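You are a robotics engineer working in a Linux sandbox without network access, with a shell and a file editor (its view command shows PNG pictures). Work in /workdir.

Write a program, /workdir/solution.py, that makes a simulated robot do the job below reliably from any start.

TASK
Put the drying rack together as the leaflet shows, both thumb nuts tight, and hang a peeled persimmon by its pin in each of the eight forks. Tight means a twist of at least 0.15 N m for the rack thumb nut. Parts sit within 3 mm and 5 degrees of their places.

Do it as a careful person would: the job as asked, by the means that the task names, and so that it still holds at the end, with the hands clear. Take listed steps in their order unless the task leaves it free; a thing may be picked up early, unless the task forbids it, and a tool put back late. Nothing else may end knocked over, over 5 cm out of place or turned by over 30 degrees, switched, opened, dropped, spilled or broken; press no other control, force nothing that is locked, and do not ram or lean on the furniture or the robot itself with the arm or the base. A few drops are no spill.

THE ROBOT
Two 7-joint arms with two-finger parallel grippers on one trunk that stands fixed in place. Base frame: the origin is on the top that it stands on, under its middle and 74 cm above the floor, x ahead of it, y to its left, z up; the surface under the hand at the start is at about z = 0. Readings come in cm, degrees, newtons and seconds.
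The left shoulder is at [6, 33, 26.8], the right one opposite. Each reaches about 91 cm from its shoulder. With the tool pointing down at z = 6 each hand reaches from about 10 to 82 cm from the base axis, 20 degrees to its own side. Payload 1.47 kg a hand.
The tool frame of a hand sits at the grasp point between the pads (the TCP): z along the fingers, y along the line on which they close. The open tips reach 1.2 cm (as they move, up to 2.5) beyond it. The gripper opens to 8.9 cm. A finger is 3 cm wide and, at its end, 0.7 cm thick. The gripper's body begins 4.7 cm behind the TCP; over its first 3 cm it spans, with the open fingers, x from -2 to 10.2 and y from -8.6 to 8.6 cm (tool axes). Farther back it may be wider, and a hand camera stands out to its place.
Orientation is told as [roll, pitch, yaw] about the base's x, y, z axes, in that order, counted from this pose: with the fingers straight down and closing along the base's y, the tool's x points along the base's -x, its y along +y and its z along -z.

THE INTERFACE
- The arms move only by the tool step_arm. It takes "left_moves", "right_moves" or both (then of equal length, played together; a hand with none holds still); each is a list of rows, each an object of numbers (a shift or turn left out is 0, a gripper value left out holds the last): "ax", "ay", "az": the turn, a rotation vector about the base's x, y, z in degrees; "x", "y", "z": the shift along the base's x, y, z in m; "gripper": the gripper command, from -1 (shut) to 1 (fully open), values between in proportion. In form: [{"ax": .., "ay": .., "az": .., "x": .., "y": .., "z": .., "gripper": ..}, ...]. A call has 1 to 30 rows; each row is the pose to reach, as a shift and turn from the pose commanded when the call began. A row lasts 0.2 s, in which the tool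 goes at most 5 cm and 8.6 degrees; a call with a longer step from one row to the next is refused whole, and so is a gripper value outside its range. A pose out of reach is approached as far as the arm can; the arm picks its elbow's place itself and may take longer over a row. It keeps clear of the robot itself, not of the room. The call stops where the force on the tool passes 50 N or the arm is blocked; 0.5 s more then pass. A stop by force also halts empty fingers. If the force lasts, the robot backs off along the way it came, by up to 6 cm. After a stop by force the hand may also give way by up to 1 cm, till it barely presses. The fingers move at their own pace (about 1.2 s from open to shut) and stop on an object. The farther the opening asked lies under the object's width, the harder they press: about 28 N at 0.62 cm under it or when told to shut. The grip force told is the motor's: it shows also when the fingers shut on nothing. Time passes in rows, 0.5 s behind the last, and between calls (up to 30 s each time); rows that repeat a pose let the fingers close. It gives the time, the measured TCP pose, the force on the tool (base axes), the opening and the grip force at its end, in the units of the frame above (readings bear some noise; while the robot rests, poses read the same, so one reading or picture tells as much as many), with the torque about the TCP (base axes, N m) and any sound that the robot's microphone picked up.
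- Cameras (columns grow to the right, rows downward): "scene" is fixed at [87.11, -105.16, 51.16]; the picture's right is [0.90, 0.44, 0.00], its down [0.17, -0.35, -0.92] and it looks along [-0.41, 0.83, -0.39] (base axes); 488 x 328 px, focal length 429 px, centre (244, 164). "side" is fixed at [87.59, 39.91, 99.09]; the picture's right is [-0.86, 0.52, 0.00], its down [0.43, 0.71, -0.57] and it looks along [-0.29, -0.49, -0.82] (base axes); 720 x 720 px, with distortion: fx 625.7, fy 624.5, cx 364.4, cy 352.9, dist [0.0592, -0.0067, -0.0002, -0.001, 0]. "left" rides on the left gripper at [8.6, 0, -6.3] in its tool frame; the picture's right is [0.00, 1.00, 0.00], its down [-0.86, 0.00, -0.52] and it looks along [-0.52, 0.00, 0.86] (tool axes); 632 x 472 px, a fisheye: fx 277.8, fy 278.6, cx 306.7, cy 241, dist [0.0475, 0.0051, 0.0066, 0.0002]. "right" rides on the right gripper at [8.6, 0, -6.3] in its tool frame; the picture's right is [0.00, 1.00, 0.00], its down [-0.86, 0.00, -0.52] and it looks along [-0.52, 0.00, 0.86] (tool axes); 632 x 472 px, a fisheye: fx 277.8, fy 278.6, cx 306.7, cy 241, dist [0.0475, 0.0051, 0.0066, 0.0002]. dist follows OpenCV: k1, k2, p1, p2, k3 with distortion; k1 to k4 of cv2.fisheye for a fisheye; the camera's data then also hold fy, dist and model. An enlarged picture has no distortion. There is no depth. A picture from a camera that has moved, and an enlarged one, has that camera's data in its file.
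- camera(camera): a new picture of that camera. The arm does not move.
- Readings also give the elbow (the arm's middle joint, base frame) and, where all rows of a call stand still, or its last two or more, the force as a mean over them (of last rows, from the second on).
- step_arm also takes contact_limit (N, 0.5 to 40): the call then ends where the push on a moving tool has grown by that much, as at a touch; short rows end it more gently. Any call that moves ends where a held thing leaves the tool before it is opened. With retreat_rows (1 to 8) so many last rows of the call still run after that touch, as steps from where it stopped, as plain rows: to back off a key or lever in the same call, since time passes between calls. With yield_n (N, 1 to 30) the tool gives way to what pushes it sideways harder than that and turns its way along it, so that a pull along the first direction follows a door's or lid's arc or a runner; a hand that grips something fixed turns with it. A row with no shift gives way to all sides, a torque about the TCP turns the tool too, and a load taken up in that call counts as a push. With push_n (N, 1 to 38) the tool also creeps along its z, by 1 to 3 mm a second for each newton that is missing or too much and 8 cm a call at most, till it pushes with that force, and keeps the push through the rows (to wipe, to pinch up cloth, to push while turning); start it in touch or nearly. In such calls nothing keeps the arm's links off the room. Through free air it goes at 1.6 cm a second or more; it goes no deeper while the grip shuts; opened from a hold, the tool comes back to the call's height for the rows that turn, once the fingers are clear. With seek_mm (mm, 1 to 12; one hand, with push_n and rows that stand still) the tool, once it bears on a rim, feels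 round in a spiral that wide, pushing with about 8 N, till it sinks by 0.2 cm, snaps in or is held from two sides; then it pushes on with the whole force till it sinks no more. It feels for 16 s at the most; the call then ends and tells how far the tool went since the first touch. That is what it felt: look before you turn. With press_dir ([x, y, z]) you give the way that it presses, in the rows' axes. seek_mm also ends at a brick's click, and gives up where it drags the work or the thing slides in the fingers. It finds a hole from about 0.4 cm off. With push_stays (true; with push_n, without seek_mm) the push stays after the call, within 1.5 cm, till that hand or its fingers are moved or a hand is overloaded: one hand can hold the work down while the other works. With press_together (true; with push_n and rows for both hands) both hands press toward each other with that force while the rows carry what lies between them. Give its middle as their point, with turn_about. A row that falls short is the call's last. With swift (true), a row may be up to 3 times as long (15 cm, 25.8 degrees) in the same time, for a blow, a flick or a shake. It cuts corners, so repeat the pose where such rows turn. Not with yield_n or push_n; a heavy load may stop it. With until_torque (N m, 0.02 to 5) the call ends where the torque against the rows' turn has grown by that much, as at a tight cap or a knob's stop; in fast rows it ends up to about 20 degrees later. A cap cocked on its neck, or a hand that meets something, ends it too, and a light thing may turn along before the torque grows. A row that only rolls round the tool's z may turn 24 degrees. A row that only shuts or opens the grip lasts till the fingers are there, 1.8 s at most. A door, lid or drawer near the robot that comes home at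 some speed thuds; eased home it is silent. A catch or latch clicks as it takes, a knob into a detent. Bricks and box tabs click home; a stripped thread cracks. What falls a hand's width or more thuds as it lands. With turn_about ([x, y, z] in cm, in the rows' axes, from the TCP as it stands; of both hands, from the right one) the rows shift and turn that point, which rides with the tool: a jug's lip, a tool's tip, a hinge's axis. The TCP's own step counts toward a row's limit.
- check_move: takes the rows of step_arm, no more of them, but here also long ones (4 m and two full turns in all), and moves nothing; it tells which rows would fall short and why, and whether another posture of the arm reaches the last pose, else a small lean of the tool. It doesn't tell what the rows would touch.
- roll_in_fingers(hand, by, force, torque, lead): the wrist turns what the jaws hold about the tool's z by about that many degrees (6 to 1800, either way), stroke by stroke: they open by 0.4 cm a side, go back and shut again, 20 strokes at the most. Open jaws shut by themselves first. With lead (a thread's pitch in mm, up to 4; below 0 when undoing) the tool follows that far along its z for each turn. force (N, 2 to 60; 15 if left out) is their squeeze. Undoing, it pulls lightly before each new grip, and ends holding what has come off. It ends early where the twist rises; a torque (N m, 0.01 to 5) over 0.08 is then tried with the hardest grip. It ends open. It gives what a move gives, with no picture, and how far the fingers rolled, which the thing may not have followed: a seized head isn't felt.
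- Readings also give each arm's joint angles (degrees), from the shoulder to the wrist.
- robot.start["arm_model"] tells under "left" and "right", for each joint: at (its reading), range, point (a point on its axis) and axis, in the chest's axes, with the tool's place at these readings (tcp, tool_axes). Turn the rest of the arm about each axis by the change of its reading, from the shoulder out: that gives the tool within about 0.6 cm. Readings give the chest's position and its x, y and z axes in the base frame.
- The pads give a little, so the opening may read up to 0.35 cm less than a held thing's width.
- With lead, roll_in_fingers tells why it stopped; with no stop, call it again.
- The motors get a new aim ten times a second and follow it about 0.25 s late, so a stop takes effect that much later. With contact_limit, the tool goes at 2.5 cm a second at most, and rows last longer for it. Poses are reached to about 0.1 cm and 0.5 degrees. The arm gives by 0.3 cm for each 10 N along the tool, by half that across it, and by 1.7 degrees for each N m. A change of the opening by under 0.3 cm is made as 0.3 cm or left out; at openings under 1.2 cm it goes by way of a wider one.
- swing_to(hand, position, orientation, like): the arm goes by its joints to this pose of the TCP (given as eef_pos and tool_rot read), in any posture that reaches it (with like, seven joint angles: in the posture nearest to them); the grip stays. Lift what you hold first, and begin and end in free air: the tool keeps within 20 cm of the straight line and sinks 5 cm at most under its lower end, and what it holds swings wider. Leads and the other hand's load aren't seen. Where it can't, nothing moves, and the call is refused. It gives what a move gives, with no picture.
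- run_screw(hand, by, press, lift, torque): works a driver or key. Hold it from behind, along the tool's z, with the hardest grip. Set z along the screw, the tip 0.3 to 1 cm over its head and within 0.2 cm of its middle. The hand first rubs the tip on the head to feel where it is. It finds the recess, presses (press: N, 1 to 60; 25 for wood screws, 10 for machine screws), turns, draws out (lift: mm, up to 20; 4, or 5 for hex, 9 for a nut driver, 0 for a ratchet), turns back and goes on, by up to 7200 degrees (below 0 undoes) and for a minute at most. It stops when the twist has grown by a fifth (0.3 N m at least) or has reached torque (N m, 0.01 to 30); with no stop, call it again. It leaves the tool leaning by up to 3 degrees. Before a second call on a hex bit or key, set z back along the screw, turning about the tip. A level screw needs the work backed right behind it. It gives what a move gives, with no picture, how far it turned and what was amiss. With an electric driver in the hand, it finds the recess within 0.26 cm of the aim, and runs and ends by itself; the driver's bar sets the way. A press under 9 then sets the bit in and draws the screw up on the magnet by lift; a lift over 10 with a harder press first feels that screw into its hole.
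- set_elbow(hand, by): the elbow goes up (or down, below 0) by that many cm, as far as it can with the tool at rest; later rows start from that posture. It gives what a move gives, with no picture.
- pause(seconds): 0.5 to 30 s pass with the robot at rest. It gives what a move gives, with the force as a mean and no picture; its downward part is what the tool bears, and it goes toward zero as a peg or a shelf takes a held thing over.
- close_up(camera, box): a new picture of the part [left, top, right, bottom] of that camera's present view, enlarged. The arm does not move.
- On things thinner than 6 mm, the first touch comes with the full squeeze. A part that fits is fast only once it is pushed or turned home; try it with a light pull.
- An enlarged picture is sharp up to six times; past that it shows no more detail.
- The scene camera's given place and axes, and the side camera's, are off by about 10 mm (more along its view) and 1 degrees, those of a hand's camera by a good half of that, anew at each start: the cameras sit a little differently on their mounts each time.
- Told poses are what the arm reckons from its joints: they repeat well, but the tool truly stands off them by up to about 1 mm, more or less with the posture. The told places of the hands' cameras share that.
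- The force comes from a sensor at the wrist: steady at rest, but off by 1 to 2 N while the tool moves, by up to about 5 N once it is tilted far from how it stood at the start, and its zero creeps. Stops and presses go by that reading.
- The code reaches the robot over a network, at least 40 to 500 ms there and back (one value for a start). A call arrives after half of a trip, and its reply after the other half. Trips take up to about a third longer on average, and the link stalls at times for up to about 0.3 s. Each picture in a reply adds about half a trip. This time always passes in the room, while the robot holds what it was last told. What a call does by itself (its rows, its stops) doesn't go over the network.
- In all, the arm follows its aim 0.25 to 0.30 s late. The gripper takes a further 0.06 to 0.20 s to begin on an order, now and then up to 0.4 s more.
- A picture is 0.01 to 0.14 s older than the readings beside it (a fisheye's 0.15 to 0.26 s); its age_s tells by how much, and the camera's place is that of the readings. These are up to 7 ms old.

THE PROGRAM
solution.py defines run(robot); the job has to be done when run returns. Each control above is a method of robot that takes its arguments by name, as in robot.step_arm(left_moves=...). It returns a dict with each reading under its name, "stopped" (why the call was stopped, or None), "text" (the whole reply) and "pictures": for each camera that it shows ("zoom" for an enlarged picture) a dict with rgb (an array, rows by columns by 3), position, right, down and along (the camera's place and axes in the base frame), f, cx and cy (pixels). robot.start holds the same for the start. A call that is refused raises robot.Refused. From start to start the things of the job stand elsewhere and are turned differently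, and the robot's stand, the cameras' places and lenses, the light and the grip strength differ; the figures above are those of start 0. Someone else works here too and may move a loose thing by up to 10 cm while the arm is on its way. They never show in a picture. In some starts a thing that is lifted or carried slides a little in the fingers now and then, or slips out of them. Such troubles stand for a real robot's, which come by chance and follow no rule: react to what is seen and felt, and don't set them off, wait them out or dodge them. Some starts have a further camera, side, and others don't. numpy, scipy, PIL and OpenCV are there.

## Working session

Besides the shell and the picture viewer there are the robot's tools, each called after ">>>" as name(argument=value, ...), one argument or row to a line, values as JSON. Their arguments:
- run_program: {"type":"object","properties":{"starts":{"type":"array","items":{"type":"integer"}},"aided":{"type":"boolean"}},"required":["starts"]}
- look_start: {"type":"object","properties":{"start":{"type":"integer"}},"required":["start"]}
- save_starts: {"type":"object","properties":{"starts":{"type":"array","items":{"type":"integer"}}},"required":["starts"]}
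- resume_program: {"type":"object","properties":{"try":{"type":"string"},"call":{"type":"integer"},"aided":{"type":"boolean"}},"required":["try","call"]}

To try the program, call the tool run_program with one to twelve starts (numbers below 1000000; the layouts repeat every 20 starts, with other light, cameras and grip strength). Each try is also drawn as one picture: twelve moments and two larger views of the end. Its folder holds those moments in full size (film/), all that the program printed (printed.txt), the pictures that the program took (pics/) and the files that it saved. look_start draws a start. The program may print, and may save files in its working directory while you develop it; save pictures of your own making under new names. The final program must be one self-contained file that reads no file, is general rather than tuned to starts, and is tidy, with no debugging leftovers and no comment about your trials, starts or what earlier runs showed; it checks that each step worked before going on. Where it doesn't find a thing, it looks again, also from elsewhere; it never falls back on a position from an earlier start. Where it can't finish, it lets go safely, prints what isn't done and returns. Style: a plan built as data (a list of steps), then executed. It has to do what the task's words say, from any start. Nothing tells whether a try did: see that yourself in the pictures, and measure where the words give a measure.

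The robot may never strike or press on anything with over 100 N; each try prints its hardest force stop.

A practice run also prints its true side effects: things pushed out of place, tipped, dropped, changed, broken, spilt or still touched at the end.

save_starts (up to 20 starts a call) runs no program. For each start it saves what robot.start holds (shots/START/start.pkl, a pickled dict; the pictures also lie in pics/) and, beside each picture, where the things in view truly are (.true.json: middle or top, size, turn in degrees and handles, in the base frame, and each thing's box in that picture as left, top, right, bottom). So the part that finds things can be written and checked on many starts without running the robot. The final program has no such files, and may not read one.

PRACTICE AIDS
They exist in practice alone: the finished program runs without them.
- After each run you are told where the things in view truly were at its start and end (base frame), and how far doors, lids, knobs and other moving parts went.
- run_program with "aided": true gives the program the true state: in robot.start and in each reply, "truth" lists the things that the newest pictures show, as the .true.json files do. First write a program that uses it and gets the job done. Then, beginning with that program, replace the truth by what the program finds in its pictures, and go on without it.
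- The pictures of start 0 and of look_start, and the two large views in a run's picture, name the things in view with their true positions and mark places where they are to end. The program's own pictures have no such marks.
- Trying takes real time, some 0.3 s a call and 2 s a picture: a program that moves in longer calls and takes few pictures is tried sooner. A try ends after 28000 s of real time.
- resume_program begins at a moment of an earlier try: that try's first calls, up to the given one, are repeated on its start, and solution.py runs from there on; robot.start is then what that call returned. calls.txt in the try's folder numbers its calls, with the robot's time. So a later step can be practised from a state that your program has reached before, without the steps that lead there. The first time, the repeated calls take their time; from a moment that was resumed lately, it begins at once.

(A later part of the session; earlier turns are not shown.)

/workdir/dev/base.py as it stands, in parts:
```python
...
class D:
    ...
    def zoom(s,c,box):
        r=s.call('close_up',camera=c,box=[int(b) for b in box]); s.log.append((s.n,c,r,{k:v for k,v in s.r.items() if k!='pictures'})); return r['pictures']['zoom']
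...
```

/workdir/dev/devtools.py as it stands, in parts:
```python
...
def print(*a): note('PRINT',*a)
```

```bash
cd /workdir; cat src/37_kinds.py src/40_arms.py
```

```text
# ------------------------------------------------------- the things of the job

FULL_OPENING, TIPS_UNDER_HEAD = 8.9, 0.3


def tip_reach(opening):
    """How far the finger tips stand beyond the TCP; the fingers swing on 5.5 cm links."""
    return math.sqrt(5.5 ** 2 - (opening / 2 - 0.9) ** 2) - 3.0


@dataclass(eq=False)
class Handle:
    """A line through a part along which the fingers can close on it, and how far past it their tips may go."""

    point: np.ndarray
    across: np.ndarray
    width: float
    depths: tuple
    cost: float = 0.0
    swings: bool = False


def handles(point, yaws, *details, **more):
    return [Handle(vec(*point), bearing(yaw), *details, **more) for yaw in yaws]


@dataclass(eq=False)
class Grip:
    """Where the finger tips' middle lies on a thing and how the tool is turned; the least tilt it can be set down with."""

    handle: Handle
    tips: Pose
    cost: float = 0.0
    rest_tilt: float = 0.0

    @property
    def width(self):
        return self.handle.width

    @property
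    def pivot(self):
        """The point about which the part swings in the fingers."""
        return self.handle.point if self.handle.swings else self.tips.p

    def tool(self, pose):
        return pose @ self.tips @ Pose((0.0, 0.0, -tip_reach(self.width)))


def from_above(handles_, height, cost=0.0):
    """Grips down an upright part with the tips at that height, and the camera on either side."""
    return [Grip(handle, Pose([*handle.point[:2], height], spin(heading(handle.across) + side) @ TOOL_DOWN), cost + handle.cost)
            for handle in handles_ for side in (-90, 90)]


def turned(attitude, yaws):
    return [level(0, 0, 0, yaw) @ attitude for yaw in yaws]


def tipped(shape, tilt, middle):
    """The shape tipped by that angle and resting on the floor, with its middle over the origin."""
    axes = turn([0, tilt, 0])
    return Pose((-middle * axes[0, 2], 0, -(shape.cloud @ axes[2]).min()), axes)


@dataclass(eq=False)
class Kind:
    """A kind of part: how it looks and lies, how it is taken and set down, and how the tool may be turned to place it."""

    name: str
    shape: Shape
    count: int
    middle: float
    period: float
    tool_yaws: tuple
    colour: str
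    coloured: np.ndarray
    rests: list
    landings: list
    handles: list
    top_grips: list
    pinch: float = FULL_OPENING


def post_kind():
    lying = tipped(POST, 90, POST_WOOD / 2)
    flats = [handle for z, cost in ((7.5, 0.0), (5.0, 0.1), (9.3, 0.5), (2.5, 0.3), (1.0, 0.6))
             for handle in handles((0, 0, z), (0, 90), POST_WIDTH, (0.7, 0.0), cost)]
    return Kind("post", POST, 2, POST_WOOD / 2, 90, (0, 90, 180, 270), "wood", POST.skins[0] * [0.6, 0.6, 1],
                rests=[(STANDING_POST_PATTERN, turned(Pose(), range(0, 90, 10))), (LYING_POST_PATTERN, turned(lying, (0, 180)))],
                landings=[(Pose(), 0.0), (lying, 4.0)], handles=flats, top_grips=from_above(flats[:2], POST_WOOD - 2.2))


def rail_kind():
    bar = [handle for x in (0.0, -POST_PITCH, POST_PITCH) for handle in handles((x, 0, 0.8), (90,), RAIL_WIDTH, (0.55, 0.0), abs(x) / 4)]
    return Kind("rail", RAIL, 1, RAIL_THICK / 2, 180, (0, 180), "green", RAIL.cloud[np.abs(RAIL.cloud[:, 1]) > 1.5],
                rests=[(RAIL_PATTERN, [level(0, 0, z) for z in (0.0, 1.0)])],
                landings=[], handles=bar, top_grips=from_above(bar, 0.25))


def nut_kind():
    lying, overturned = tipped(NUT, 90, 1.2), tipped(NUT, 180, 1.2)
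    flats = handles((0, 0, 1.25), range(0, 180, 45), NUT_FLATS, (0.8, 0.3, -0.1))
    faces = Handle(vec(0, 0, NUT_HEIGHT / 2), UP, NUT_HEIGHT, (0.8, 0.3), 0.7)
    return Kind("thumb nut", NUT, 2, 1.2, 45, tuple(range(0, 360, 45)), "red", NUT.skins[0] * [0.8, 0.8, 1],
                rests=[(NUT_PATTERN, turned(Pose(), range(0, 45, 9)) + turned(overturned, range(0, 45, 9)) + turned(lying, range(0, 360, 12)))],
                landings=[(Pose(), 0.0), (lying, 4.0), (overturned, 8.0)], handles=flats + [faces],
                top_grips=from_above(flats, 0.7) + from_above(flats, 1.2, 0.7))


def fruit_kind():
    """The soft fruit is taken by its pin's head, and by its body only where the head can't be got at."""
    lying = tipped(FRUIT, 116, FRUIT_MIDDLE)
    head = handles((0, 0, FRUIT_HEIGHT - HEAD_THICK / 2), range(0, 180, 30), HEAD_WIDTH, (0.6, 0.45), swings=True)
    body = handles((0, 0, FRUIT_MIDDLE), range(0, 180, 30), 5.0, (1.2, 0.7), 15.0)
    return Kind("persimmon", FRUIT, 8, FRUIT_MIDDLE, 1, (90, 270), "orange", FRUIT.skins[0] * [0.8, 0.8, 0.9],
                rests=[(FRUIT_PATTERN, [Pose()] + turned(lying, range(0, 360, 15)))],
                landings=[(Pose(), 0.0), (tipped(FRUIT, 20, FRUIT_MIDDLE), 0.3), (tipped(FRUIT, 40, FRUIT_MIDDLE), 1.0), (lying, 4.0)],
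                handles=head + body, top_grips=from_above(head, FRUIT_HEIGHT - HEAD_THICK - TIPS_UNDER_HEAD), pinch=0.3)


KINDS = RAILS, FRUITS, NUTS, POSTS = rail_kind(), fruit_kind(), nut_kind(), post_kind()


@dataclass(eq=False)
class Thing:
    """A loose part: how well its colours and its edges were seen, and the ways it may lie till it is seen from near."""

    kind: Kind
    pose: Pose
    guesses: list = field(default_factory=list)
    score: float = 1.0
    shown: float = 1.0

    @property
    def middle(self):
        return self.pose.at([0.0, 0.0, self.kind.middle])

    @property
    def cloud(self):
        return self.pose.at(self.kind.shape.cloud)

    @property
    def merit(self):
        return self.score * self.shown


# ---------------------------------------------------------------------- arms

SHOULDERS = {"left": vec(6.0, 33.0, 26.8), "right": vec(6.0, -33.0, 26.8)}
WRIST_BACK, WRIST_ASIDE, UPPER_ARM, ARM_SPAN, ARM_RADIUS = 24.7, 7.6, 29.7, 64.9, 6.0
TWIST_LIMIT = 150.0
STILL = np.zeros(6)


class Trouble(Exception):
    """A step didn't work out; the message says how."""


def tool_axes(yaw, lean=(0.0, 0.0, 0.0)):
    return turn(lean) @ spin(yaw) @ TOOL_DOWN


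def yaw_and_lean(axes):
    lean = between(-UP, axes[:, 2])
    return heading((turn(-lean) @ axes @ TOOL_DOWN)[:, 0]), lean


def hand_boxes(opening):
    """The hand as boxes (x0, x1, y0, y1, z0, z1) in the tool frame: two finger ends, then the rest."""
    tip, pad = tip_reach(opening), opening / 2
    boxes = [(-half, half, *sorted((side * (pad + inner), side * (pad + outer))), tip + z0, tip + z1)
             for half, inner, outer, z0, z1 in ((1.5, 0.0, 0.75, -2.6, 0.0), (1.5, 0.0, 1.9, -4.6, -2.6), (2.0, 0.3, 4.1, -9.0, -4.6))
             for side in (-1, 1)]
    return np.array(boxes + [(-2.0, 2.0, -5.2, 5.2, -6.3, -4.7), (-3.8, 3.8, -5.2, 5.2, -16.0, -6.3), (-6.5, -3.5, -2.2, 2.2, -15.0, -9.5),
                             (-4.6, 4.6, -4.6, 4.6, -26.0, -16.0), (3.0, 10.4, -2.2, 2.2, -10.5, -4.7)])


def box_corners(box):
    return np.array(list(itertools.product(box[0:2], box[2:4], box[4:6])))


@functools.lru_cache(maxsize=None)
def hand_screen(opening):
    """The hand as its own camera sees it."""
    shape = Shape(1.0, 1.5)
    for box in hand_boxes(opening)[:-1]:
        shape.block(box_corners(box))
    return shape.done()


class Link:
    """The robot, with its newest readings."""

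    def __init__(self, robot):
        self.robot = robot
        self.readings = robot.start

    def call(self, control, **arguments):
        try:
            reply = getattr(self.robot, control)(**arguments)
        except self.robot.Refused as refusal:
            raise Trouble(f"{control} was refused: {refusal}") from None
        if "left_eef_pos" in reply:
            self.readings = reply
        return reply


class Arm:
    """One arm with its gripper and camera. Rows count from aim, the pose last commanded."""

    def __init__(self, link, name):
        self.link, self.name = link, name
        self.shoulder = SHOULDERS[name]
        self.side = 1.0 if name == "left" else -1.0
        self.lens = Lens()
        self.optics = link.robot.start["pictures"][name]
        self.mount = self.pose.inverse() @ View(self.optics, self.lens).told
        self.aim = self.pose

    def read(self, what):
        return self.link.readings[f"{self.name}_{what}"]

    @property
    def pose(self):
        angles = Rotation.from_euler("xyz", self.read("tool_rot"), degrees=True)
        return Pose(self.read("eef_pos"), angles.as_matrix() @ TOOL_DOWN)

    @property
    def opening(self):
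        return float(self.read("opening"))

    @property
    def squeeze(self):
        return float(self.read("gripper_force"))

    @property
    def force(self):
        return np.array(self.read("contact_force"), float)

    @property
    def swivel(self):
        """How far the upper arm has turned from the posture with the elbow up."""
        return abs(self.read("joint angles")[2])

    def neutral_yaw(self, p):
        """The yaw at which the last joint is in the middle of its range."""
        return heading(p - self.shoulder) + 180.0

    def posed(self, p, twist=0.0):
        return Pose(p, tool_axes(self.neutral_yaw(np.asarray(p, float)) + twist))

    def twist(self, pose):
        return wrap(yaw_and_lean(pose.R)[0] - self.neutral_yaw(pose.p))

    def spare_reach(self, pose):
        along = pose.R[:, 2]
        wrist = pose.p - WRIST_BACK * along - self.shoulder
        depth = wrist @ along
        return ARM_SPAN - math.hypot(depth, norm(wrist - depth * along) - WRIST_ASIDE)

    def reaches(self, pose, spare=0.7):
        return self.spare_reach(pose) > spare and abs(self.twist(pose)) < TWIST_LIMIT

    def within_reach(self, p, spare=2.5):
        """The point itself, or the nearest one toward the shoulder that the tool reaches pointing down."""
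        p = np.array(p, float)
        while self.spare_reach(self.posed(p)) < spare:
            p[:2] += unit((self.shoulder - p)[:2])
        return p

    def eased(self, pose, most=30.0):
        """The pose, leaning outward about the finger tips by as much as the arm needs to reach it."""
        axis, tips = np.cross(unit((pose.p - self.shoulder) * [1, 1, 0]), UP), vec(0.0, 0.0, tip_reach(0.0))
        for lean in np.arange(most + 0.5):
            leaning = Pose(pose.at(tips), turn(lean * axis) @ pose.R) @ Pose(-tips)
            if self.spare_reach(leaning) > 0.75:
                break
        return leaning

    def forearm(self, pose):
        """Points along the forearm, from the wrist toward the raised elbow."""
        along = pose.R[:, 2]
        back = pose.p - WRIST_BACK * along
        inward = self.shoulder - back
        wrist = back + WRIST_ASIDE * unit(inward - (inward @ along) * along)
        way, span = unit(wrist - self.shoulder), norm(wrist - self.shoulder)
        ahead = min((span ** 2 + UPPER_ARM ** 2 - (ARM_SPAN - UPPER_ARM) ** 2) / (2 * span), UPPER_ARM)
        elbow = self.shoulder + ahead * way + math.sqrt(max(UPPER_ARM ** 2 - ahead ** 2, 0.0)) * unit(UP - way[2] * way)
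        return np.linspace(wrist, elbow, 8)

    def route(self, start, goal, stride=3.5, by=()):
        """Poses from start to goal, by way of points, that never take the last joint past its stop."""
        corners = np.array([start.p, *by, goal.p])
        lengths = np.r_[0.0, np.cumsum(np.linalg.norm(np.diff(corners, axis=0), axis=1) + 1e-9)]
        turn0, turn1 = (np.r_[self.twist(pose), yaw_and_lean(pose.R)[1]] for pose in (start, goal))
        count = math.ceil(lengths[-1] / stride + (abs(turn1[0] - turn0[0]) + norm(turn1[1:] - turn0[1:])) / 7.5)
        poses = []
        for share in np.arange(1, count + 1) / count:
            p = vec(*(np.interp(share * lengths[-1], lengths, corners[:, axis]) for axis in range(3)))
            twist, *lean = turn0 + share * (turn1 - turn0)
            poses.append(Pose(p, tool_axes(self.neutral_yaw(p) + twist, lean)))
        return poses

    def way(self, start, *goals, stride=3.5):
        """The routes from goal to goal, joined."""
        return [pose for a, b in zip((start, *goals), goals) if norm(b.offset_from(a)) > 1e-3 for pose in self.route(a, b, stride)]

    def rows(self, twists, opening=None):
        names, scales = ("x", "y", "z", "ax", "ay", "az"), (0.01, 0.01, 0.01, 1, 1, 1)
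        grip = {} if opening is None else {"gripper": float(np.clip(2 * opening / FULL_OPENING - 1, -1, 1))}
        return {f"{self.name}_moves": [dict(zip(names, map(float, np.multiply(twist, scales))), **grip) for twist in twists]}

    def step(self, twists, opening=None, **options):
        """Plays rows given as twists from the aim. Gives why it was stopped, or None."""
        reply = self.link.call("step_arm", **self.rows(twists, opening), **options)
        end = self.aim.nudged(np.asarray(twists[-1], float))
        if reply["stopped"] and "contact_limit" in options and norm(twists[-1][3:]) < 1e-6:
            way = unit(end.p - self.aim.p)
            self.aim = self.aim.shifted(way * (way @ (self.pose.p - self.aim.p)))
        elif reply["stopped"] or "push_n" in options or "yield_n" in options:
            self.aim = self.pose
        else:
            self.aim = end
        error = self.pose.offset_from(self.aim)
        if norm(error[:3]) > 0.4 or norm(error[3:]) > 2.5:
            self.aim = self.pose
        return reply["stopped"]

    def follow(self, poses):
        """Goes through free air along poses that lie a row apart, and has to arrive."""
        poses = poses + poses[-1:]
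        for first in range(0, len(poses), 22):
            twists = [pose.offset_from(self.aim) for pose in poses[first:first + 22]]
            lead = math.ceil(max(norm(twists[0][:3]) / 4.8, norm(twists[0][3:]) / 8.4))
            stopped = self.step([twists[0] * k / lead for k in range(1, lead)] + twists)
            if stopped:
                raise Trouble(f"the {self.name} hand was stopped: {stopped}")
        error = self.pose.offset_from(poses[-1])
        if norm(error[:3]) > 1.0 or norm(error[3:]) > 4.0:
            raise Trouble(f"the {self.name} hand fell short of its goal")

    def go(self, *goals, stride=3.5):
        self.follow(self.way(self.aim, *goals, stride=stride) or [self.aim])

    def slide(self, p):
        """A straight move that leaves the tool's axes as they are."""
        self.follow([Pose(q, self.aim.R) for q in np.linspace(self.aim.p, p, 2 + int(norm(p - self.aim.p) / 3.5))[1:]])

    def could_go(self, *goals):
        """Whether the joints allow that way; nothing moves."""
        poses = [pose for a, b in zip((self.aim, *goals), goals) for pose in self.route(a, b)[::-5][::-1]]
        twists = [pose.offset_from(self.aim) for pose in poses[:30]]
        return "every row is in reach" in self.link.call("check_move", **self.rows(twists))["text"]

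    def feel(self, shift, limit, stride=0.5):
        """A straight move that ends at a touch of that many newtons. Gives why it was stopped, or None."""
        count = int(np.clip(math.ceil(norm(shift) / stride), 1, 29))
        shares = [*(np.arange(1, count + 1) / count), 1.0]
        return self.step([np.r_[share * np.asarray(shift), 0, 0, 0] for share in shares], contact_limit=limit)

    def roll(self, angle, rate, **options):
        """Turns about the tool's z, clockwise as seen along the fingers."""
        count = math.ceil(abs(angle) / rate)
        return self.step([np.r_[0, 0, 0, self.aim.R[:, 2] * angle * k / count] for k in range(1, count + 1)], **options)

    def grip(self, opening):
        self.step([STILL], opening)

    def wait(self, seconds=0.5):
        self.link.call("pause", seconds=seconds)

    def screens(self):
        return [(hand_screen(round(self.opening, 1)), self.pose)]

    def wide_view(self):
        picture = self.link.call("camera", camera=self.name)["pictures"][self.name]
        return View(picture, self.lens, self.screens())

    def outlook(self, pose):
        """A view with no picture in it, as the camera would have it with the tool at that pose."""
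        view = View(self.optics, self.lens)
        view.told = pose @ self.mount
        return view

    def close_view(self, points, border=1.0):
        """An enlarged picture of the given points with some room about them."""
        whole = self.outlook(self.pose)
        points = np.asarray(points, float).reshape(-1, 3)
        pixels = whole.project(points)
        room = border * whole.focal[0] / np.linalg.norm(points - whole.eye.p, axis=1).min()
        low, high = pixels.min(0) - room, pixels.max(0) + room
        half = float(np.clip((high - low).max() / 2, 45, 200))
        middle = np.clip((low + high) / 2, half, whole.size - half)
        box = [int(v) for v in (*(middle - half), *(middle + half))]
        picture = self.link.call("close_up", camera=self.name, box=box)["pictures"]["zoom"]
        return View(picture, self.lens, self.screens())

    def unfold(self, position):
        """Swings to the position with the elbow up and the last joint mid-range."""
        outward = heading(position - self.shoulder)
        self.link.call("swing_to", hand=self.name, position=[float(v) for v in position],
                       orientation=[0.0, 0.0, float(wrap(outward + 180.0))], like=[-self.side * outward, 0, 0, 110, 0, 75, 0])
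        self.wait()
        self.aim = self.pose
```

```bash
cd /workdir; ls runs | tail -5; ls runs/027* | head; ls shots/18 shots/18/pics; python3 - <<'E'
import json,glob
f=sorted(glob.glob('shots/18/pics/*.true.json'))[0]
d=json.load(open(f))
for t in (d if isinstance(d,list) else d.get('things',d)):
    print({k:v for k,v in t.items() if k!='box'} if isinstance(t,dict) else t)
E
```

```text
027_start33
027_start36
027_start38
027_start41
027_start44
runs/027_start30:
calls.txt
film
film.png
fits.pkl
log.pkl
log.txt
pics
printed.txt
solution.py
shots/18:
pics
start.pkl

shots/18/pics:
000_left.json
000_left.png
000_left.true.json
000_right.json
000_right.png
000_right.true.json
000_scene.json
000_scene.png
000_scene.true.json
000_side.json
000_side.png
000_side.true.json
{'name': 'drying rack base', 'centre': [53.8, -6.1, 2.4], 'size': [28.0, 15.0, 4.8], 'yaw': 21.0, 'tilt': 0, 'foot_top_z': [0.0, 4.8]}
{'name': 'rack post', 'centre': [41.8, -42.2, 7.1], 'size': [2.0, 2.0, 13.2], 'yaw': 88.0, 'tilt': 0, 'foot_top_z': [0.5, 13.7]}
{'name': 'rack post', 'centre': [42.2, -33.2, 7.1], 'size': [2.0, 2.0, 13.2], 'yaw': 88.0, 'tilt': 0, 'foot_top_z': [0.5, 13.7]}
{'name': 'fork rail', 'centre': [58.5, 27.1, 2.3], 'size': [27.0, 12.2, 1.6], 'yaw': 177.0, 'tilt': 0, 'foot_top_z': [1.5, 3.1]}
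{'name': 'peeled persimmon', 'centre': [62.7, -46.7, 3.8], 'size': [5.3, 5.3, 6.5], 'yaw': 88.0, 'tilt': 0, 'foot_top_z': [0.5, 7.0]}
{'name': 'peeled persimmon', 'centre': [64.5, -39.0, 3.8], 'size': [5.3, 5.3, 6.5], 'yaw': 63.0, 'tilt': 0, 'foot_top_z': [0.5, 7.0]}
{'name': 'peeled persimmon', 'centre': [63.3, -30.3, 3.8], 'size': [5.3, 5.3, 6.5], 'yaw': 162.0, 'tilt': 0, 'foot_top_z': [0.5, 7.0]}
{'name': 'peeled persimmon', 'centre': [53.7, -46.4, 3.8], 'size': [5.3, 5.3, 6.5], 'yaw': -161.0, 'tilt': 0, 'foot_top_z': [0.5, 7.0]}
{'name': 'peeled persimmon', 'centre': [54.0, -38.2, 3.8], 'size': [5.3, 5.3, 6.5], 'yaw': -124.0, 'tilt': 0, 'foot_top_z': [0.5, 7.0]}
{'name': 'peeled persimmon', 'centre': [54.3, -30.0, 3.8], 'size': [5.3, 5.3, 6.5], 'yaw': -87.0, 'tilt': 0, 'foot_top_z': [0.5, 7.0]}
{'name': 'peeled persimmon', 'centre': [63.0, 15.2, 3.8], 'size': [5.3, 5.3, 6.5], 'yaw': -49.0, 'tilt': 0, 'foot_top_z': [0.5, 7.0]}
{'name': 'peeled persimmon', 'centre': [54.5, 15.3, 3.8], 'size': [5.3, 5.3, 6.5], 'yaw': -12.0, 'tilt': 0, 'foot_top_z': [0.5, 7.0]}
{'name': 'rack thumb nut', 'centre': [45.7, 14.8, 1.5], 'size': [2.8, 2.8, 1.9], 'yaw': -38.0, 'tilt': 0, 'foot_top_z': [0.5, 2.4]}
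{'name': 'rack thumb nut', 'centre': [38.8, 14.6, 1.5], 'size': [2.8, 2.8, 1.9], 'yaw': 110.0, 'tilt': 0, 'foot_top_z': [0.5, 2.4]}
{'name': 'persimmon tray', 'centre': [53.0, -38.1, 1.3], 'size': [26.0, 32.0, 2.5], 'yaw': 88.0, 'tilt': 0, 'foot_top_z': [0.0, 2.5]}
{'name': 'fork rail tray', 'centre': [52.6, 22.3, 0.8], 'size': [26.0, 32.0, 1.5], 'yaw': 89.0, 'tilt': 0, 'foot_top_z': [0.0, 1.5]}
```

```bash
cd /workdir; python3 - <<'E'
from PIL import Image
import json
d=json.load(open('shots/18/pics/000_side.true.json'))
L=d if isinstance(d,list) else d.get('things',d)
b=[t for t in L if t['name']=='fork rail tray'][0]['box']; print(b)
im=Image.open('shots/18/pics/000_side.png').crop((b[0]-10,b[1]-10,b[2]+10,b[3]+10)); im=im.resize((im.width*3,im.height*3),Image.LANCZOS); im.save('/tmp/a.png')
E
ls runs/027_start38/pics | wc -l; ls runs/027_start38/film; grep -n "met something" runs/027_start38/printed.txt | head -20; ls runs/027_start38/pics | awk -F_ '$1>1440 && $1<1520' | head -40
```

```text
[374, 382, 684, 649]
872
00_0s.png
01_82s.png
02_162s.png
03_373s.png
04_753s.png
05_1150s.png
06_1421s.png
07_1955s.png
08_2676s.png
09_3477s.png
10_3858s.png
11_4483s.png
1444_left.json
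1444_left.png
1446_left.json
1446_left.png
1448_left.json
1448_left.png
1453_zoom.json
1453_zoom.png
1456_zoom.json
1456_zoom.png
1459_zoom.json
1459_zoom.png
1464_zoom.json
1464_zoom.png
1470_zoom.json
1470_zoom.png
1474_zoom.json
1474_zoom.png
1484_zoom.json
1484_zoom.png
1487_zoom.json
1487_zoom.png
1499_right.json
1499_right.png
1501_right.json
1501_right.png
1503_right.json
1503_right.png
1507_left.json
1507_left.png
1509_left.json
1509_left.png
1511_left.json
1511_left.png
1515_zoom.json
1515_zoom.png
1518_zoom.json
1518_zoom.png
```

```bash
cd /workdir; python3 - <<'E'
from PIL import Image
a=Image.open('/tmp/a.png'); P=[Image.open(f'runs/027_start38/pics/{n}_zoom.png').convert('RGB').resize((400,400)) for n in (1453,1456,1459,1464)]
im=Image.new('RGB',(a.width+800,max(a.height,800))); im.paste(a,(0,0))
for i,p in enumerate(P): im.paste(p,(a.width+400*(i%2),400*(i//2)))
im.save('/tmp/b.png')
E
```

```text
(no output)
```

View /tmp/b.png

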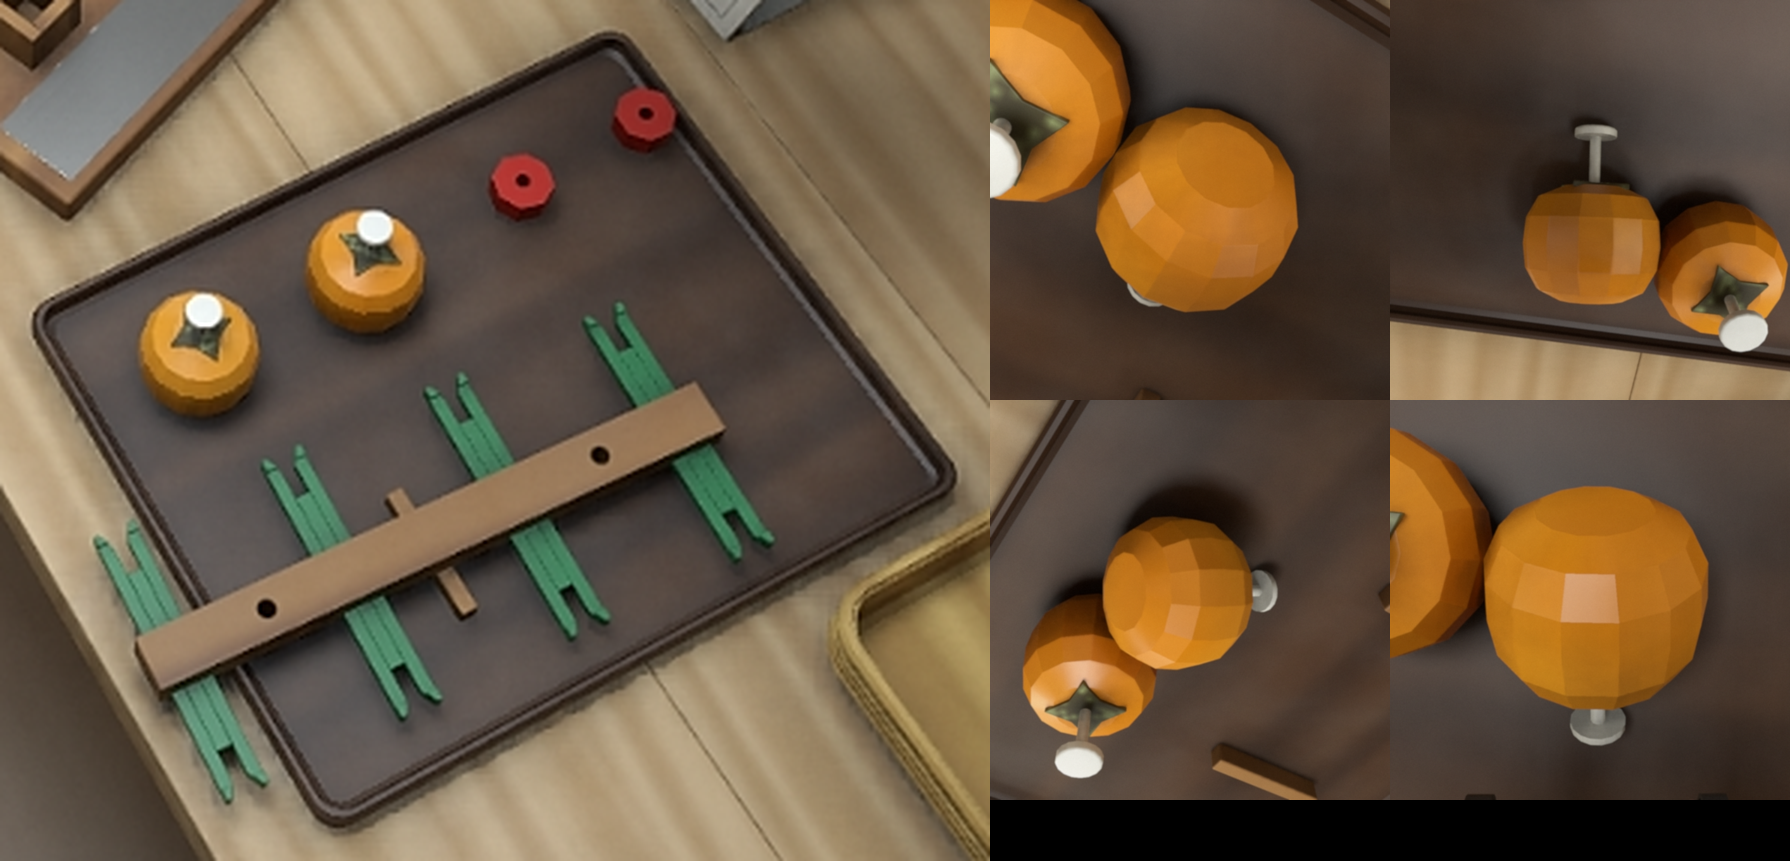

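```bash
cd /workdir; awk '{n=$1; gsub(/[^0-9]/,"",n)} n>=1450 && n<=1500' runs/027_start38/log.txt | cut -c1-220 | head -60; cat dev/trace.py | head -60
```

```text
1450 locate fruit [47.05 18.02  4.19] y-68.1 t116.7 sup 0.71 moved [-0.03 -0.03  0.2 ]
1450 recognise persimmon [46.4 19.9  3. ] sc0.88 -> [46.3 19.9  3.2] t117 sup 0.71
1450 INSPECTED l persimmon [46.3 19.9  3.2] t117 sup [0.62, 0.7, 0.65] true [46.0, 20.7, 2.6] t116
1451    [check_move] every row is in reach
1451 ODD l w1.6 lean 0 pitch 117 cost 0.5 tips [0.2  0.   7.29] open 3.6
1454 settled persimmon [47.05 18.03  4.19] y-66.4 t116.7 sup [0.62, 0.7, 0.66, 0.63]
1456    [step_arm] stopped in row 16 (left hand): the force on the tool (touch)
1457 TROUBLE the fingers met something at the persimmon
1457 PRINT a persimmon at fork 7: the fingers met something at the persimmon
1471 loose pers [46.4 19.9  3.2] t117 0.92/0.75 | pers [54.6 15.5  2.8] t0 0.77/0.74
1475 locate fruit [47.   18.04  4.08] y-69.4 t116.5 sup 0.67 moved [-0.07  0.02 -0.07]
1478 locate fruit [47.06 18.02  4.21] y-66.5 t116.9 sup 0.71 moved [-0.01 -0.    0.06]
1481 locate fruit [47.06 18.01  4.23] y-66.3 t116.7 sup 0.71 moved [-0.01 -0.01  0.08]
1481 recognise persimmon [46.4 19.9  3.2] sc0.92 -> [46.4 19.8  3.2] t117 sup 0.70
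1481 INSPECTED l persimmon [46.4 19.8  3.2] t117 sup [0.63, 0.69, 0.64] true [46.0, 20.7, 2.6] t116
1482    [check_move] every row is in reach
1482 ODD l w1.6 lean 15 pitch 102 cost 1.8 tips [ 0.29 -0.    6.37] open 3.6
1486 settled persimmon [47.06 18.02  4.23] y-64.7 t116.6 sup [0.65, 0.69, 0.64, 0.59]
1488    [step_arm] stopped in row 13 (left hand): the force on the tool (touch)
1489 TROUBLE the fingers met something at the persimmon
1489 PRINT a persimmon at fork 7: the fingers met something at the persimmon
def _fmt(p): return f"{p.p} y{p.yaw:.1f} t{p.tilt:.1f}"
def _wrap(obj,name,after):
    f=getattr(obj,name) if not isinstance(obj,dict) else obj[name]
    def g(*a,**k):
        r=f(*a,**k); after(r,*a,**k); return r
    if isinstance(obj,dict): obj[name]=g
    else: setattr(obj,name,g)
_NAMES={BASE:'base',POST:'post',RAIL:'rail',NUT:'nut',FRUIT:'fruit',TRAY:'tray',LEAFLET:'leaflet'}
_QUIET=[0]; FITS=[]
def _quiet(name):
    f=getattr(Scene,name)
    def g(*a,**k):
        _QUIET[0]+=1
        try: return f(*a,**k)
        finally: _QUIET[0]-=1
    setattr(Scene,name,g)
for _n in ('find_loose','find_furniture'): _quiet(_n)
_wrap(globals(),'locate',lambda r,shape,guesses,views,*a,**k: _QUIET[0] or (note('locate',_NAMES.get(shape),_fmt(r[0]),f'sup {r[1]:.2f}','moved',r[0].p-guesses[0].p),FITS.append((NCALL[0],_NAMES.get(shape),r[0].p,r[0].R))))
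_wrap(globals(),'calibrate',lambda r,lens,*a: (note('calib',_fmt(r[0]),np.round(r[1],2),lens.offset.offset_from(Pose())),FITS.append((NCALL[0],'lens',lens.offset.p,lens.offset.R))))
_wrap(Scene,'find_loose',lambda r,s,*a,**k: note('loose',' | '.join(f"{t.kind.name[:4]} {np.round(t.middle,1)} t{t.pose.tilt:.0f} {t.score:.2f}/{t.shown:.2f}" for t in s.loose)))
_wrap(Job,'settled',lambda r,j,t,v: (note('settled',t.kind.name,_fmt(r),'sup',[round(support(t.kind.shape,r,[x]),2) for x in v]),FITS.append((NCALL[0],_NAMES[t.kind.shape],r.p,r.R))))
_wrap(Job,'take',lambda r,j,g,v: show(g.arm,f'took {g.thing.kind.name} open {g.opening}'))
def _true(t):
    c=[x for x in TRUTH.get('now',[]) if t.kind.name[-3:] in x['name'][-4:]]
    x=min(c,key=lambda x:norm(x['centre']-t.middle),default=None)
    return f"true {x['centre']} t{x.get('tilt')}" if x else 'true -'
_wrap(Job,'inspect',lambda r,j,a,t: note('INSPECTED' if len(r)==3 else 'inspected',a.name[0],t.kind.name,np.round(t.middle,1),f't{t.pose.tilt:.0f}','sup',[round(support(t.kind.shape,t.pose,[x]),2) for x in r],_true(t)))
_wrap(globals(),'recognise',lambda r,t,v,f: note('recognise',t.kind.name,np.round(t.middle,1),f'sc{t.score:.2f} ->',np.round(r[0].at([0,0,t.kind.middle]),1),f't{r[0].tilt:.0f} sup {r[1]:.2f}'))
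def _og(g,j,t,m):
    if not g: return note('ODD none',m)
    note('ODD',g.arm.name[0],f'w{g.grip.width} lean {math.degrees(math.acos(min(1,-g.tool.R[2,2]))):.0f} pitch {math.degrees(math.acos(np.clip(-g.grip.tips.R[2,2],-1,1))):.0f} cost {g.cost:.1f} tips',g.grip.tips.p,'open',g.opening)
_wrap(Job,'odd_grasp',_og)
_wrap(Job,'put_aside',lambda r,j: note('ASIDE',np.round(j.scene.loose[-1].middle,1),f't{j.scene.loose[-1].pose.tilt:.0f}'))
_lih=Job.look_in_hand
def _lih2(j):
    b=j.hold.pose; _lih(j); h=j.hold; d=h.pose.offset_from(b); d[:3]=h.pose.at(h.grip.tips.p)-b.at(h.grip.tips.p)
    note('in hand',h.kind.name,'change',d,'o',h.arm.opening,'g',h.arm.squeeze); FITS.append((NCALL[0],_NAMES[h.kind.shape],h.now.p,h.now.R))
Job.look_in_hand=_lih2
_wrap(Job,'touch',lambda r,j,pose,*a,**k: note('touch',f'{r-pose.p[2]:.2f}','z',f'{r:.2f}','in base',j.scene.base.local(j.hold.now.p)[:2],'F',j.arm.force))
_wrap(Job,'press_down',lambda r,j,h: note('pressed',r,f'{j.hold.now.p[2]-h:.2f}',j.scene.base.local(j.hold.now.p)))
_wrap(Job,'stroke',lambda r,j,a,*x: r and show(a,'tight'))
_lv=Job.leave
def _lv2(j,place,pose): show(j.arm,'leave'); note('   held at',j.scene.base.local(j.hold.now.p)-place.seat); _lv(j,place,pose)
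Job.leave=_lv2
_wrap(Job,'confirm',lambda r,j,p,a: note('CONFIRMED',p.name,p.seen.p-p.seat,f't{p.seen.tilt:.1f}','time',j.link.readings['time_s']))
_TI=Trouble.__init__
def _ti(self,*a): note('TROUBLE',*a); Exception.__init__(self,*a)
Trouble.__init__=_ti
_run=run
def run(robot):
    try: _run(robot)
    except Exception: note(_tb.format_exc()); raise
    finally: note('real',round(_tm.time()-_T0),'cpu',round(_tm.process_time())); dump(); _pk.dump(FITS,open('fits.pkl','wb'))
_PREV={}
_c2=Link.call
def _watch(self,control,**a):
    r=_c2(self,control,**a)
    if r.get('stopped') and 'left the tool' in str(r['stopped']): note('SLIP',[self.readings[k+'_eef_pos'] for k in('left','right')])
    if r.get('pictures') and r.get('truth'):
        for t in r['truth']:
```

```bash
cd /workdir; python3 - <<'E'
import pickle,numpy as np
L=pickle.load(open('runs/027_start38/log.pkl','rb'))
print(type(L), len(L))
E
sed -n 1,60p dev/devtools.py; grep -n "^14[5-9][0-9]" runs/027_start38/calls.txt | head -5; sed -n 1466,1472p runs/027_start38/calls.txt | cut -c1-400
```

```text
<class 'list'> 432
import pickle as _pk, builtins as _bi, time as _tm, traceback as _tb
np.set_printoptions(suppress=True,precision=2,linewidth=220)
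LOG=[]; NCALL=[0]; TRUTH={}; _F=open('log.txt','w'); _T0=_tm.time()
def note(*a): _bi.print(NCALL[0],*a,file=_F,flush=True)
_call=Link.call
def _logged(self,control,**a):
    r=_call(self,control,**a); NCALL[0]+=1
    if r.get('pictures'):
        key=a.get('camera'); pics={k:{**{x:y for x,y in p.items() if x!='rgb'},'png':cv2.imencode('.png',np.asarray(p['rgb']))[1]} for k,p in r['pictures'].items()}
        LOG.append((NCALL[0],key,{'pictures':pics,'truth':r.get('truth')},{k:v for k,v in self.readings.items() if k not in('pictures','truth','text')}))
    if r.get('truth'): TRUTH['now']=r['truth']
    extra=[l for l in r['text'].split('\n') if not l.startswith(('left_','right_','left joints','right joints','chest','time_s'))]
    extra=[l.replace('changed by as much as was asked; the commanded pose now lies on the row\'s line, as far along as the tool got','(touch)') for l in extra]
    if control not in('camera','close_up') and extra: note('   [%s]'%control,' | '.join(extra)[:300])
    return r
Link.call=_logged
def show(a,tag=''):
    note(tag,a.name[0],a.read('eef_pos'),a.read('tool_rot'),'F',a.read('contact_force'),'T',a.read('ft_torque'),'o',a.opening,'g',a.read('gripper_force'),'q',[round(q) for q in a.read('joint angles')])
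def dump(): _pk.dump(LOG,open('log.pkl','wb'))
def fixed(link,cam,P,half):
    v=View(link.robot.start['pictures'][cam] if cam in link.robot.start['pictures'] else link.call('camera',camera=cam)['pictures'][cam],Lens()); u=np.clip(v.project(np.array(P,float)),half,v.size-half)
    return link.call('close_up',camera=cam,box=[int(x) for x in (*(u-half),*(u+half))])
def truth(name): return [t for t in TRUTH.get('now',[]) if name in t['name']]
def print(*a): note('PRINT',*a)
1450:1450 3296.3 s close_up
1451:1451 3301.5 s check_move
1452:1452 3303.2 s step_arm
1453:1453 3308.1 s step_arm
1454:1454 3308.3 s close_up
1466 3336.0 s step_arm
1467 3336.2 s camera
1468 3339.3 s step_arm
1469 3339.4 s camera
1470 3341.9 s step_arm
1471 3342.1 s camera
1472 3347.1 s step_arm
```

```bash
cd /workdir; awk '$1>=1450 && $1<=1800' runs/027_start38/log.txt | grep -E "ODD|stopped|took|ASIDE|TROUBLE" | cut -c1-170 | head -50
cp solution.py /tmp/solution_dev.py
cat > solution.py <<'E'
import numpy as np
def run(robot):
    s=robot.start
    print({k:v for k,v in s.items() if k.startswith('left')}); print(s['text'])
    for cam in ('scene','side','left'):
        try: p=robot.camera(camera=cam)['pictures'][cam]
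        except Exception as e: print(e); continue
        d=np.array([45.5,22.5,2.0])-np.array(p['position']); z=d@p['along']
        u=p['cx']+p['f']*(d@p['right'])/z; v=p['cy']+p['f']*(d@p['down'])/z
        h=120 if cam=='left' else 45
        robot.close_up(camera=cam,box=[int(u-h),int(v-h),int(u+h),int(v+h)])
E
```

```text
1451 ODD l w1.6 lean 0 pitch 117 cost 0.5 tips [0.2  0.   7.29] open 3.6
1456    [step_arm] stopped in row 16 (left hand): the force on the tool (touch)
1457 TROUBLE the fingers met something at the persimmon
1482 ODD l w1.6 lean 15 pitch 102 cost 1.8 tips [ 0.29 -0.    6.37] open 3.6
1488    [step_arm] stopped in row 13 (left hand): the force on the tool (touch)
1489 TROUBLE the fingers met something at the persimmon
1514 ODD l w1.6 lean 15 pitch 102 cost 3.3 tips [0.27 0.   6.36] open 3.6
1520    [step_arm] stopped in row 13 (left hand): the force on the tool (touch)
1521 TROUBLE the fingers met something at the persimmon
1548 ODD l w1.6 lean 0 pitch 117 cost 5.0 tips [0.2  0.   7.29] open 3.6
1553    [step_arm] stopped in row 17 (left hand): the force on the tool (touch)
1554 TROUBLE the fingers met something at the persimmon
1579 ODD l w1.6 lean 15 pitch 102 cost 6.3 tips [0.29 0.   6.36] open 3.6
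1585    [step_arm] stopped in row 13 (left hand): the force on the tool (touch)
1586 TROUBLE the fingers met something at the persimmon
1614 ODD l w1.6 lean 15 pitch 102 cost 7.8 tips [ 0.27 -0.    6.36] open 3.6
1620    [step_arm] stopped in row 13 (left hand): the force on the tool (touch)
1621 TROUBLE the fingers met something at the persimmon
1649 ODD l w1.6 lean 15 pitch 102 cost 9.3 tips [0.27 0.   6.36] open 3.6
1655    [step_arm] stopped in row 13 (left hand): the force on the tool (touch)
1656 TROUBLE the fingers met something at the persimmon
1681 ODD l w1.6 lean 15 pitch 102 cost 10.8 tips [0.29 0.   6.37] open 3.6
1687    [step_arm] stopped in row 13 (left hand): the force on the tool (touch)
1688 TROUBLE the fingers met something at the persimmon
1713 ODD l w1.6 lean 15 pitch 102 cost 12.3 tips [0.28 0.   6.36] open 3.6
1719    [step_arm] stopped in row 13 (left hand): the force on the tool (touch)
1720 TROUBLE the fingers met something at the persimmon
1745 ODD l w1.6 lean 15 pitch 102 cost 13.8 tips [0.28 0.   6.36] open 3.6
1751    [step_arm] stopped in row 13 (left hand): the force on the tool (touch)
1752 TROUBLE the fingers met something at the persimmon
1777 ODD l w1.6 lean 15 pitch 102 cost 15.3 tips [0.28 0.   6.36] open 3.6
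1783    [step_arm] stopped in row 13 (left hand): the force on the tool (touch)
1784 TROUBLE the fingers met something at the persimmon
1798 ODD r w5.0 lean 15 pitch 102 cost 16.5 tips [1.18 0.   2.44] open 7.0
```

>>> resume_program(
  try="027_start38",
  call=1456,
  aided=true,
)

```text
start 38: the program ran to its end; ended at 3315 s after 6 calls; force stops 0; side effects: gam fruit6 was dropped, not set down; gam rail was dropped, not set down; picture: runs/028_start38/film.png
truly, at the start (base frame, cm): drying rack base middle [53.8, -6.1, 2.4], turned 21.0 degrees; rack post middle [41.8, -42.2, 7.1], turned 88.0 degrees; rack post middle [42.2, -33.2, 7.1], turned 88.0 degrees; fork rail middle [58.5, 27.1, 2.3], turned 177.0 degrees; peeled persimmon middle [62.7, -46.7, 3.8], turned 88.0 degrees; peeled persimmon middle [64.5, -39.0, 3.8], turned 63.0 degrees; peeled persimmon middle [63.3, -30.3, 3.8], turned 162.0 degrees; peeled persimmon middle [53.7, -46.4, 3.8], turned -161.0 degrees; peeled persimmon middle [54.0, -38.2, 3.8], turned -124.0 degrees; peeled persimmon middle [54.3, -30.0, 3.8], turned -87.0 degrees; peeled persimmon middle [63.0, 15.2, 3.8], turned -49.0 degrees; peeled persimmon middle [54.5, 15.3, 3.8], turned -12.0 degrees; rack thumb nut middle [45.7, 14.8, 1.5], turned -38.0 degrees; rack thumb nut middle [38.8, 14.6, 1.5], turned 110.0 degrees; drying rack leaflet middle [23.3, -8.9, 13.3], turned 92.0 degrees; fork rail tray middle [52.6, 22.3, 0.8], turned 89.0 degrees
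truly, at the end (base frame, cm): drying rack base middle [53.8, -6.1, 2.4], turned 21.0 degrees; rack post middle [46.4, -8.9, 8.6], turned 109.0 degrees; rack post middle [61.3, -3.3, 8.6], turned -162.0 degrees; fork rail middle [53.9, -6.0, 13.3], turned -159.0 degrees; peeled persimmon middle [51.7, -11.6, 10.0], turned -145.0 degrees; peeled persimmon middle [66.7, -6.0, 10.0], turned -178.0 degrees; peeled persimmon middle [48.6, -3.1, 10.1], turned 61.0 degrees; peeled persimmon middle [41.1, -6.0, 10.1], turned 156.0 degrees; peeled persimmon middle [44.3, -14.3, 10.0], turned 43.0 degrees; peeled persimmon middle [59.2, -8.8, 10.0], turned 26.0 degrees; peeled persimmon middle [46.0, 20.7, 2.6], turned 27.0 degrees; peeled persimmon middle [54.5, 15.4, 3.7], turned -13.0 degrees; rack thumb nut middle [46.4, -8.9, 15.0], turned -79.0 degrees; rack thumb nut middle [61.3, -3.3, 15.0], turned -172.0 degrees; fork rail tray middle [52.6, 22.3, 0.7], turned 89.0 degrees; patchwork cloth middle [32.0, 48.3, 2.4], its own corners [[31.7, 49.5, 0.6], [35.0, 59.9, 0.6], [29.1, 44.7, 3.1], [35.2, 43.0, 1.4]], 15% lying open
{'left_eef_pos': [44.72, 23.99, 3.9], 'left_tool_rot': [-0.7, 0.3, 111.9], 'left_contact_force': [-0.5, 0.0, 0.3], 'left_ft_torque': [-0.02, -0.04, 0.01], 'left_opening': 3.55, 'left_gripper_force': 0.1, 'left_joint angles': [-13.4, 8.4, 25.5, 144.6, -8.1, 27.3, -49.0], 'left_elbow': [15.19, 32.89, 55.1], "left joints allow a turn about the tool's z of": [160.0, -230.0]}
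time_s: 3313.5
left_eef_pos: [44.72, 23.99, 3.9]
left_tool_rot: [-0.7, 0.3, 111.9]
left_contact_force: [-0.5, 0.0, 0.3]
left_ft_torque: [-0.02, -0.04, 0.01]
left_opening: 3.55
left_gripper_force: 0.1
left_joint angles: [-13.4, 8.4, 25.5, 144.6, -8.1, 27.3, -49.0]
left_elbow: [15.19, 32.89, 55.1]
right_eef_pos: [43.02, -45.99, 34.96]
right_tool_rot: [0.2, -0.2, 160.6]
right_contact_force: [0.6, -0.3, -1.4]
right_ft_torque: [0.03, 0.08, -0.04]
right_opening: 2.74
right_gripper_force: 0.0
right_joint angles: [-2.4, -17.0, -14.1, 113.7, -4.3, 83.1, 4.0]
right_elbow: [2.31, -34.1, 56.29]
left joints allow a turn about the tool's z of: [160.0, -230.0]
chest position: [0.0, 0.02, 26.8]
chest axes: [[1.0, 0.0, 0.0], [0.0, 1.0, 0.0], [0.0, 0.0, 1.0]]
stopped in row 16 (left hand): the force on the tool changed by as much as was asked; the commanded pose now lies on the row's line, as far along as the tool got
```

```bash
cd /workdir; cp /tmp/solution_dev.py solution.py; ls runs/028_start38/pics | tail; python3 - <<'E'
from PIL import Image
import glob
F=sorted(glob.glob('runs/028_start38/pics/*zoom.png'))[-3:]
P=[Image.open(f).convert('RGB').resize((560,560)) for f in F]
im=Image.new('RGB',(560*len(P),560))
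for i,p in enumerate(P): im.paste(p,(560*i,0))
im.save('/tmp/b.png')
E
```

```text
1531_zoom.json
1531_zoom.png
1532_side.json
1532_side.png
1533_zoom.json
1533_zoom.png
1534_left.json
1534_left.png
1535_zoom.json
1535_zoom.png
```

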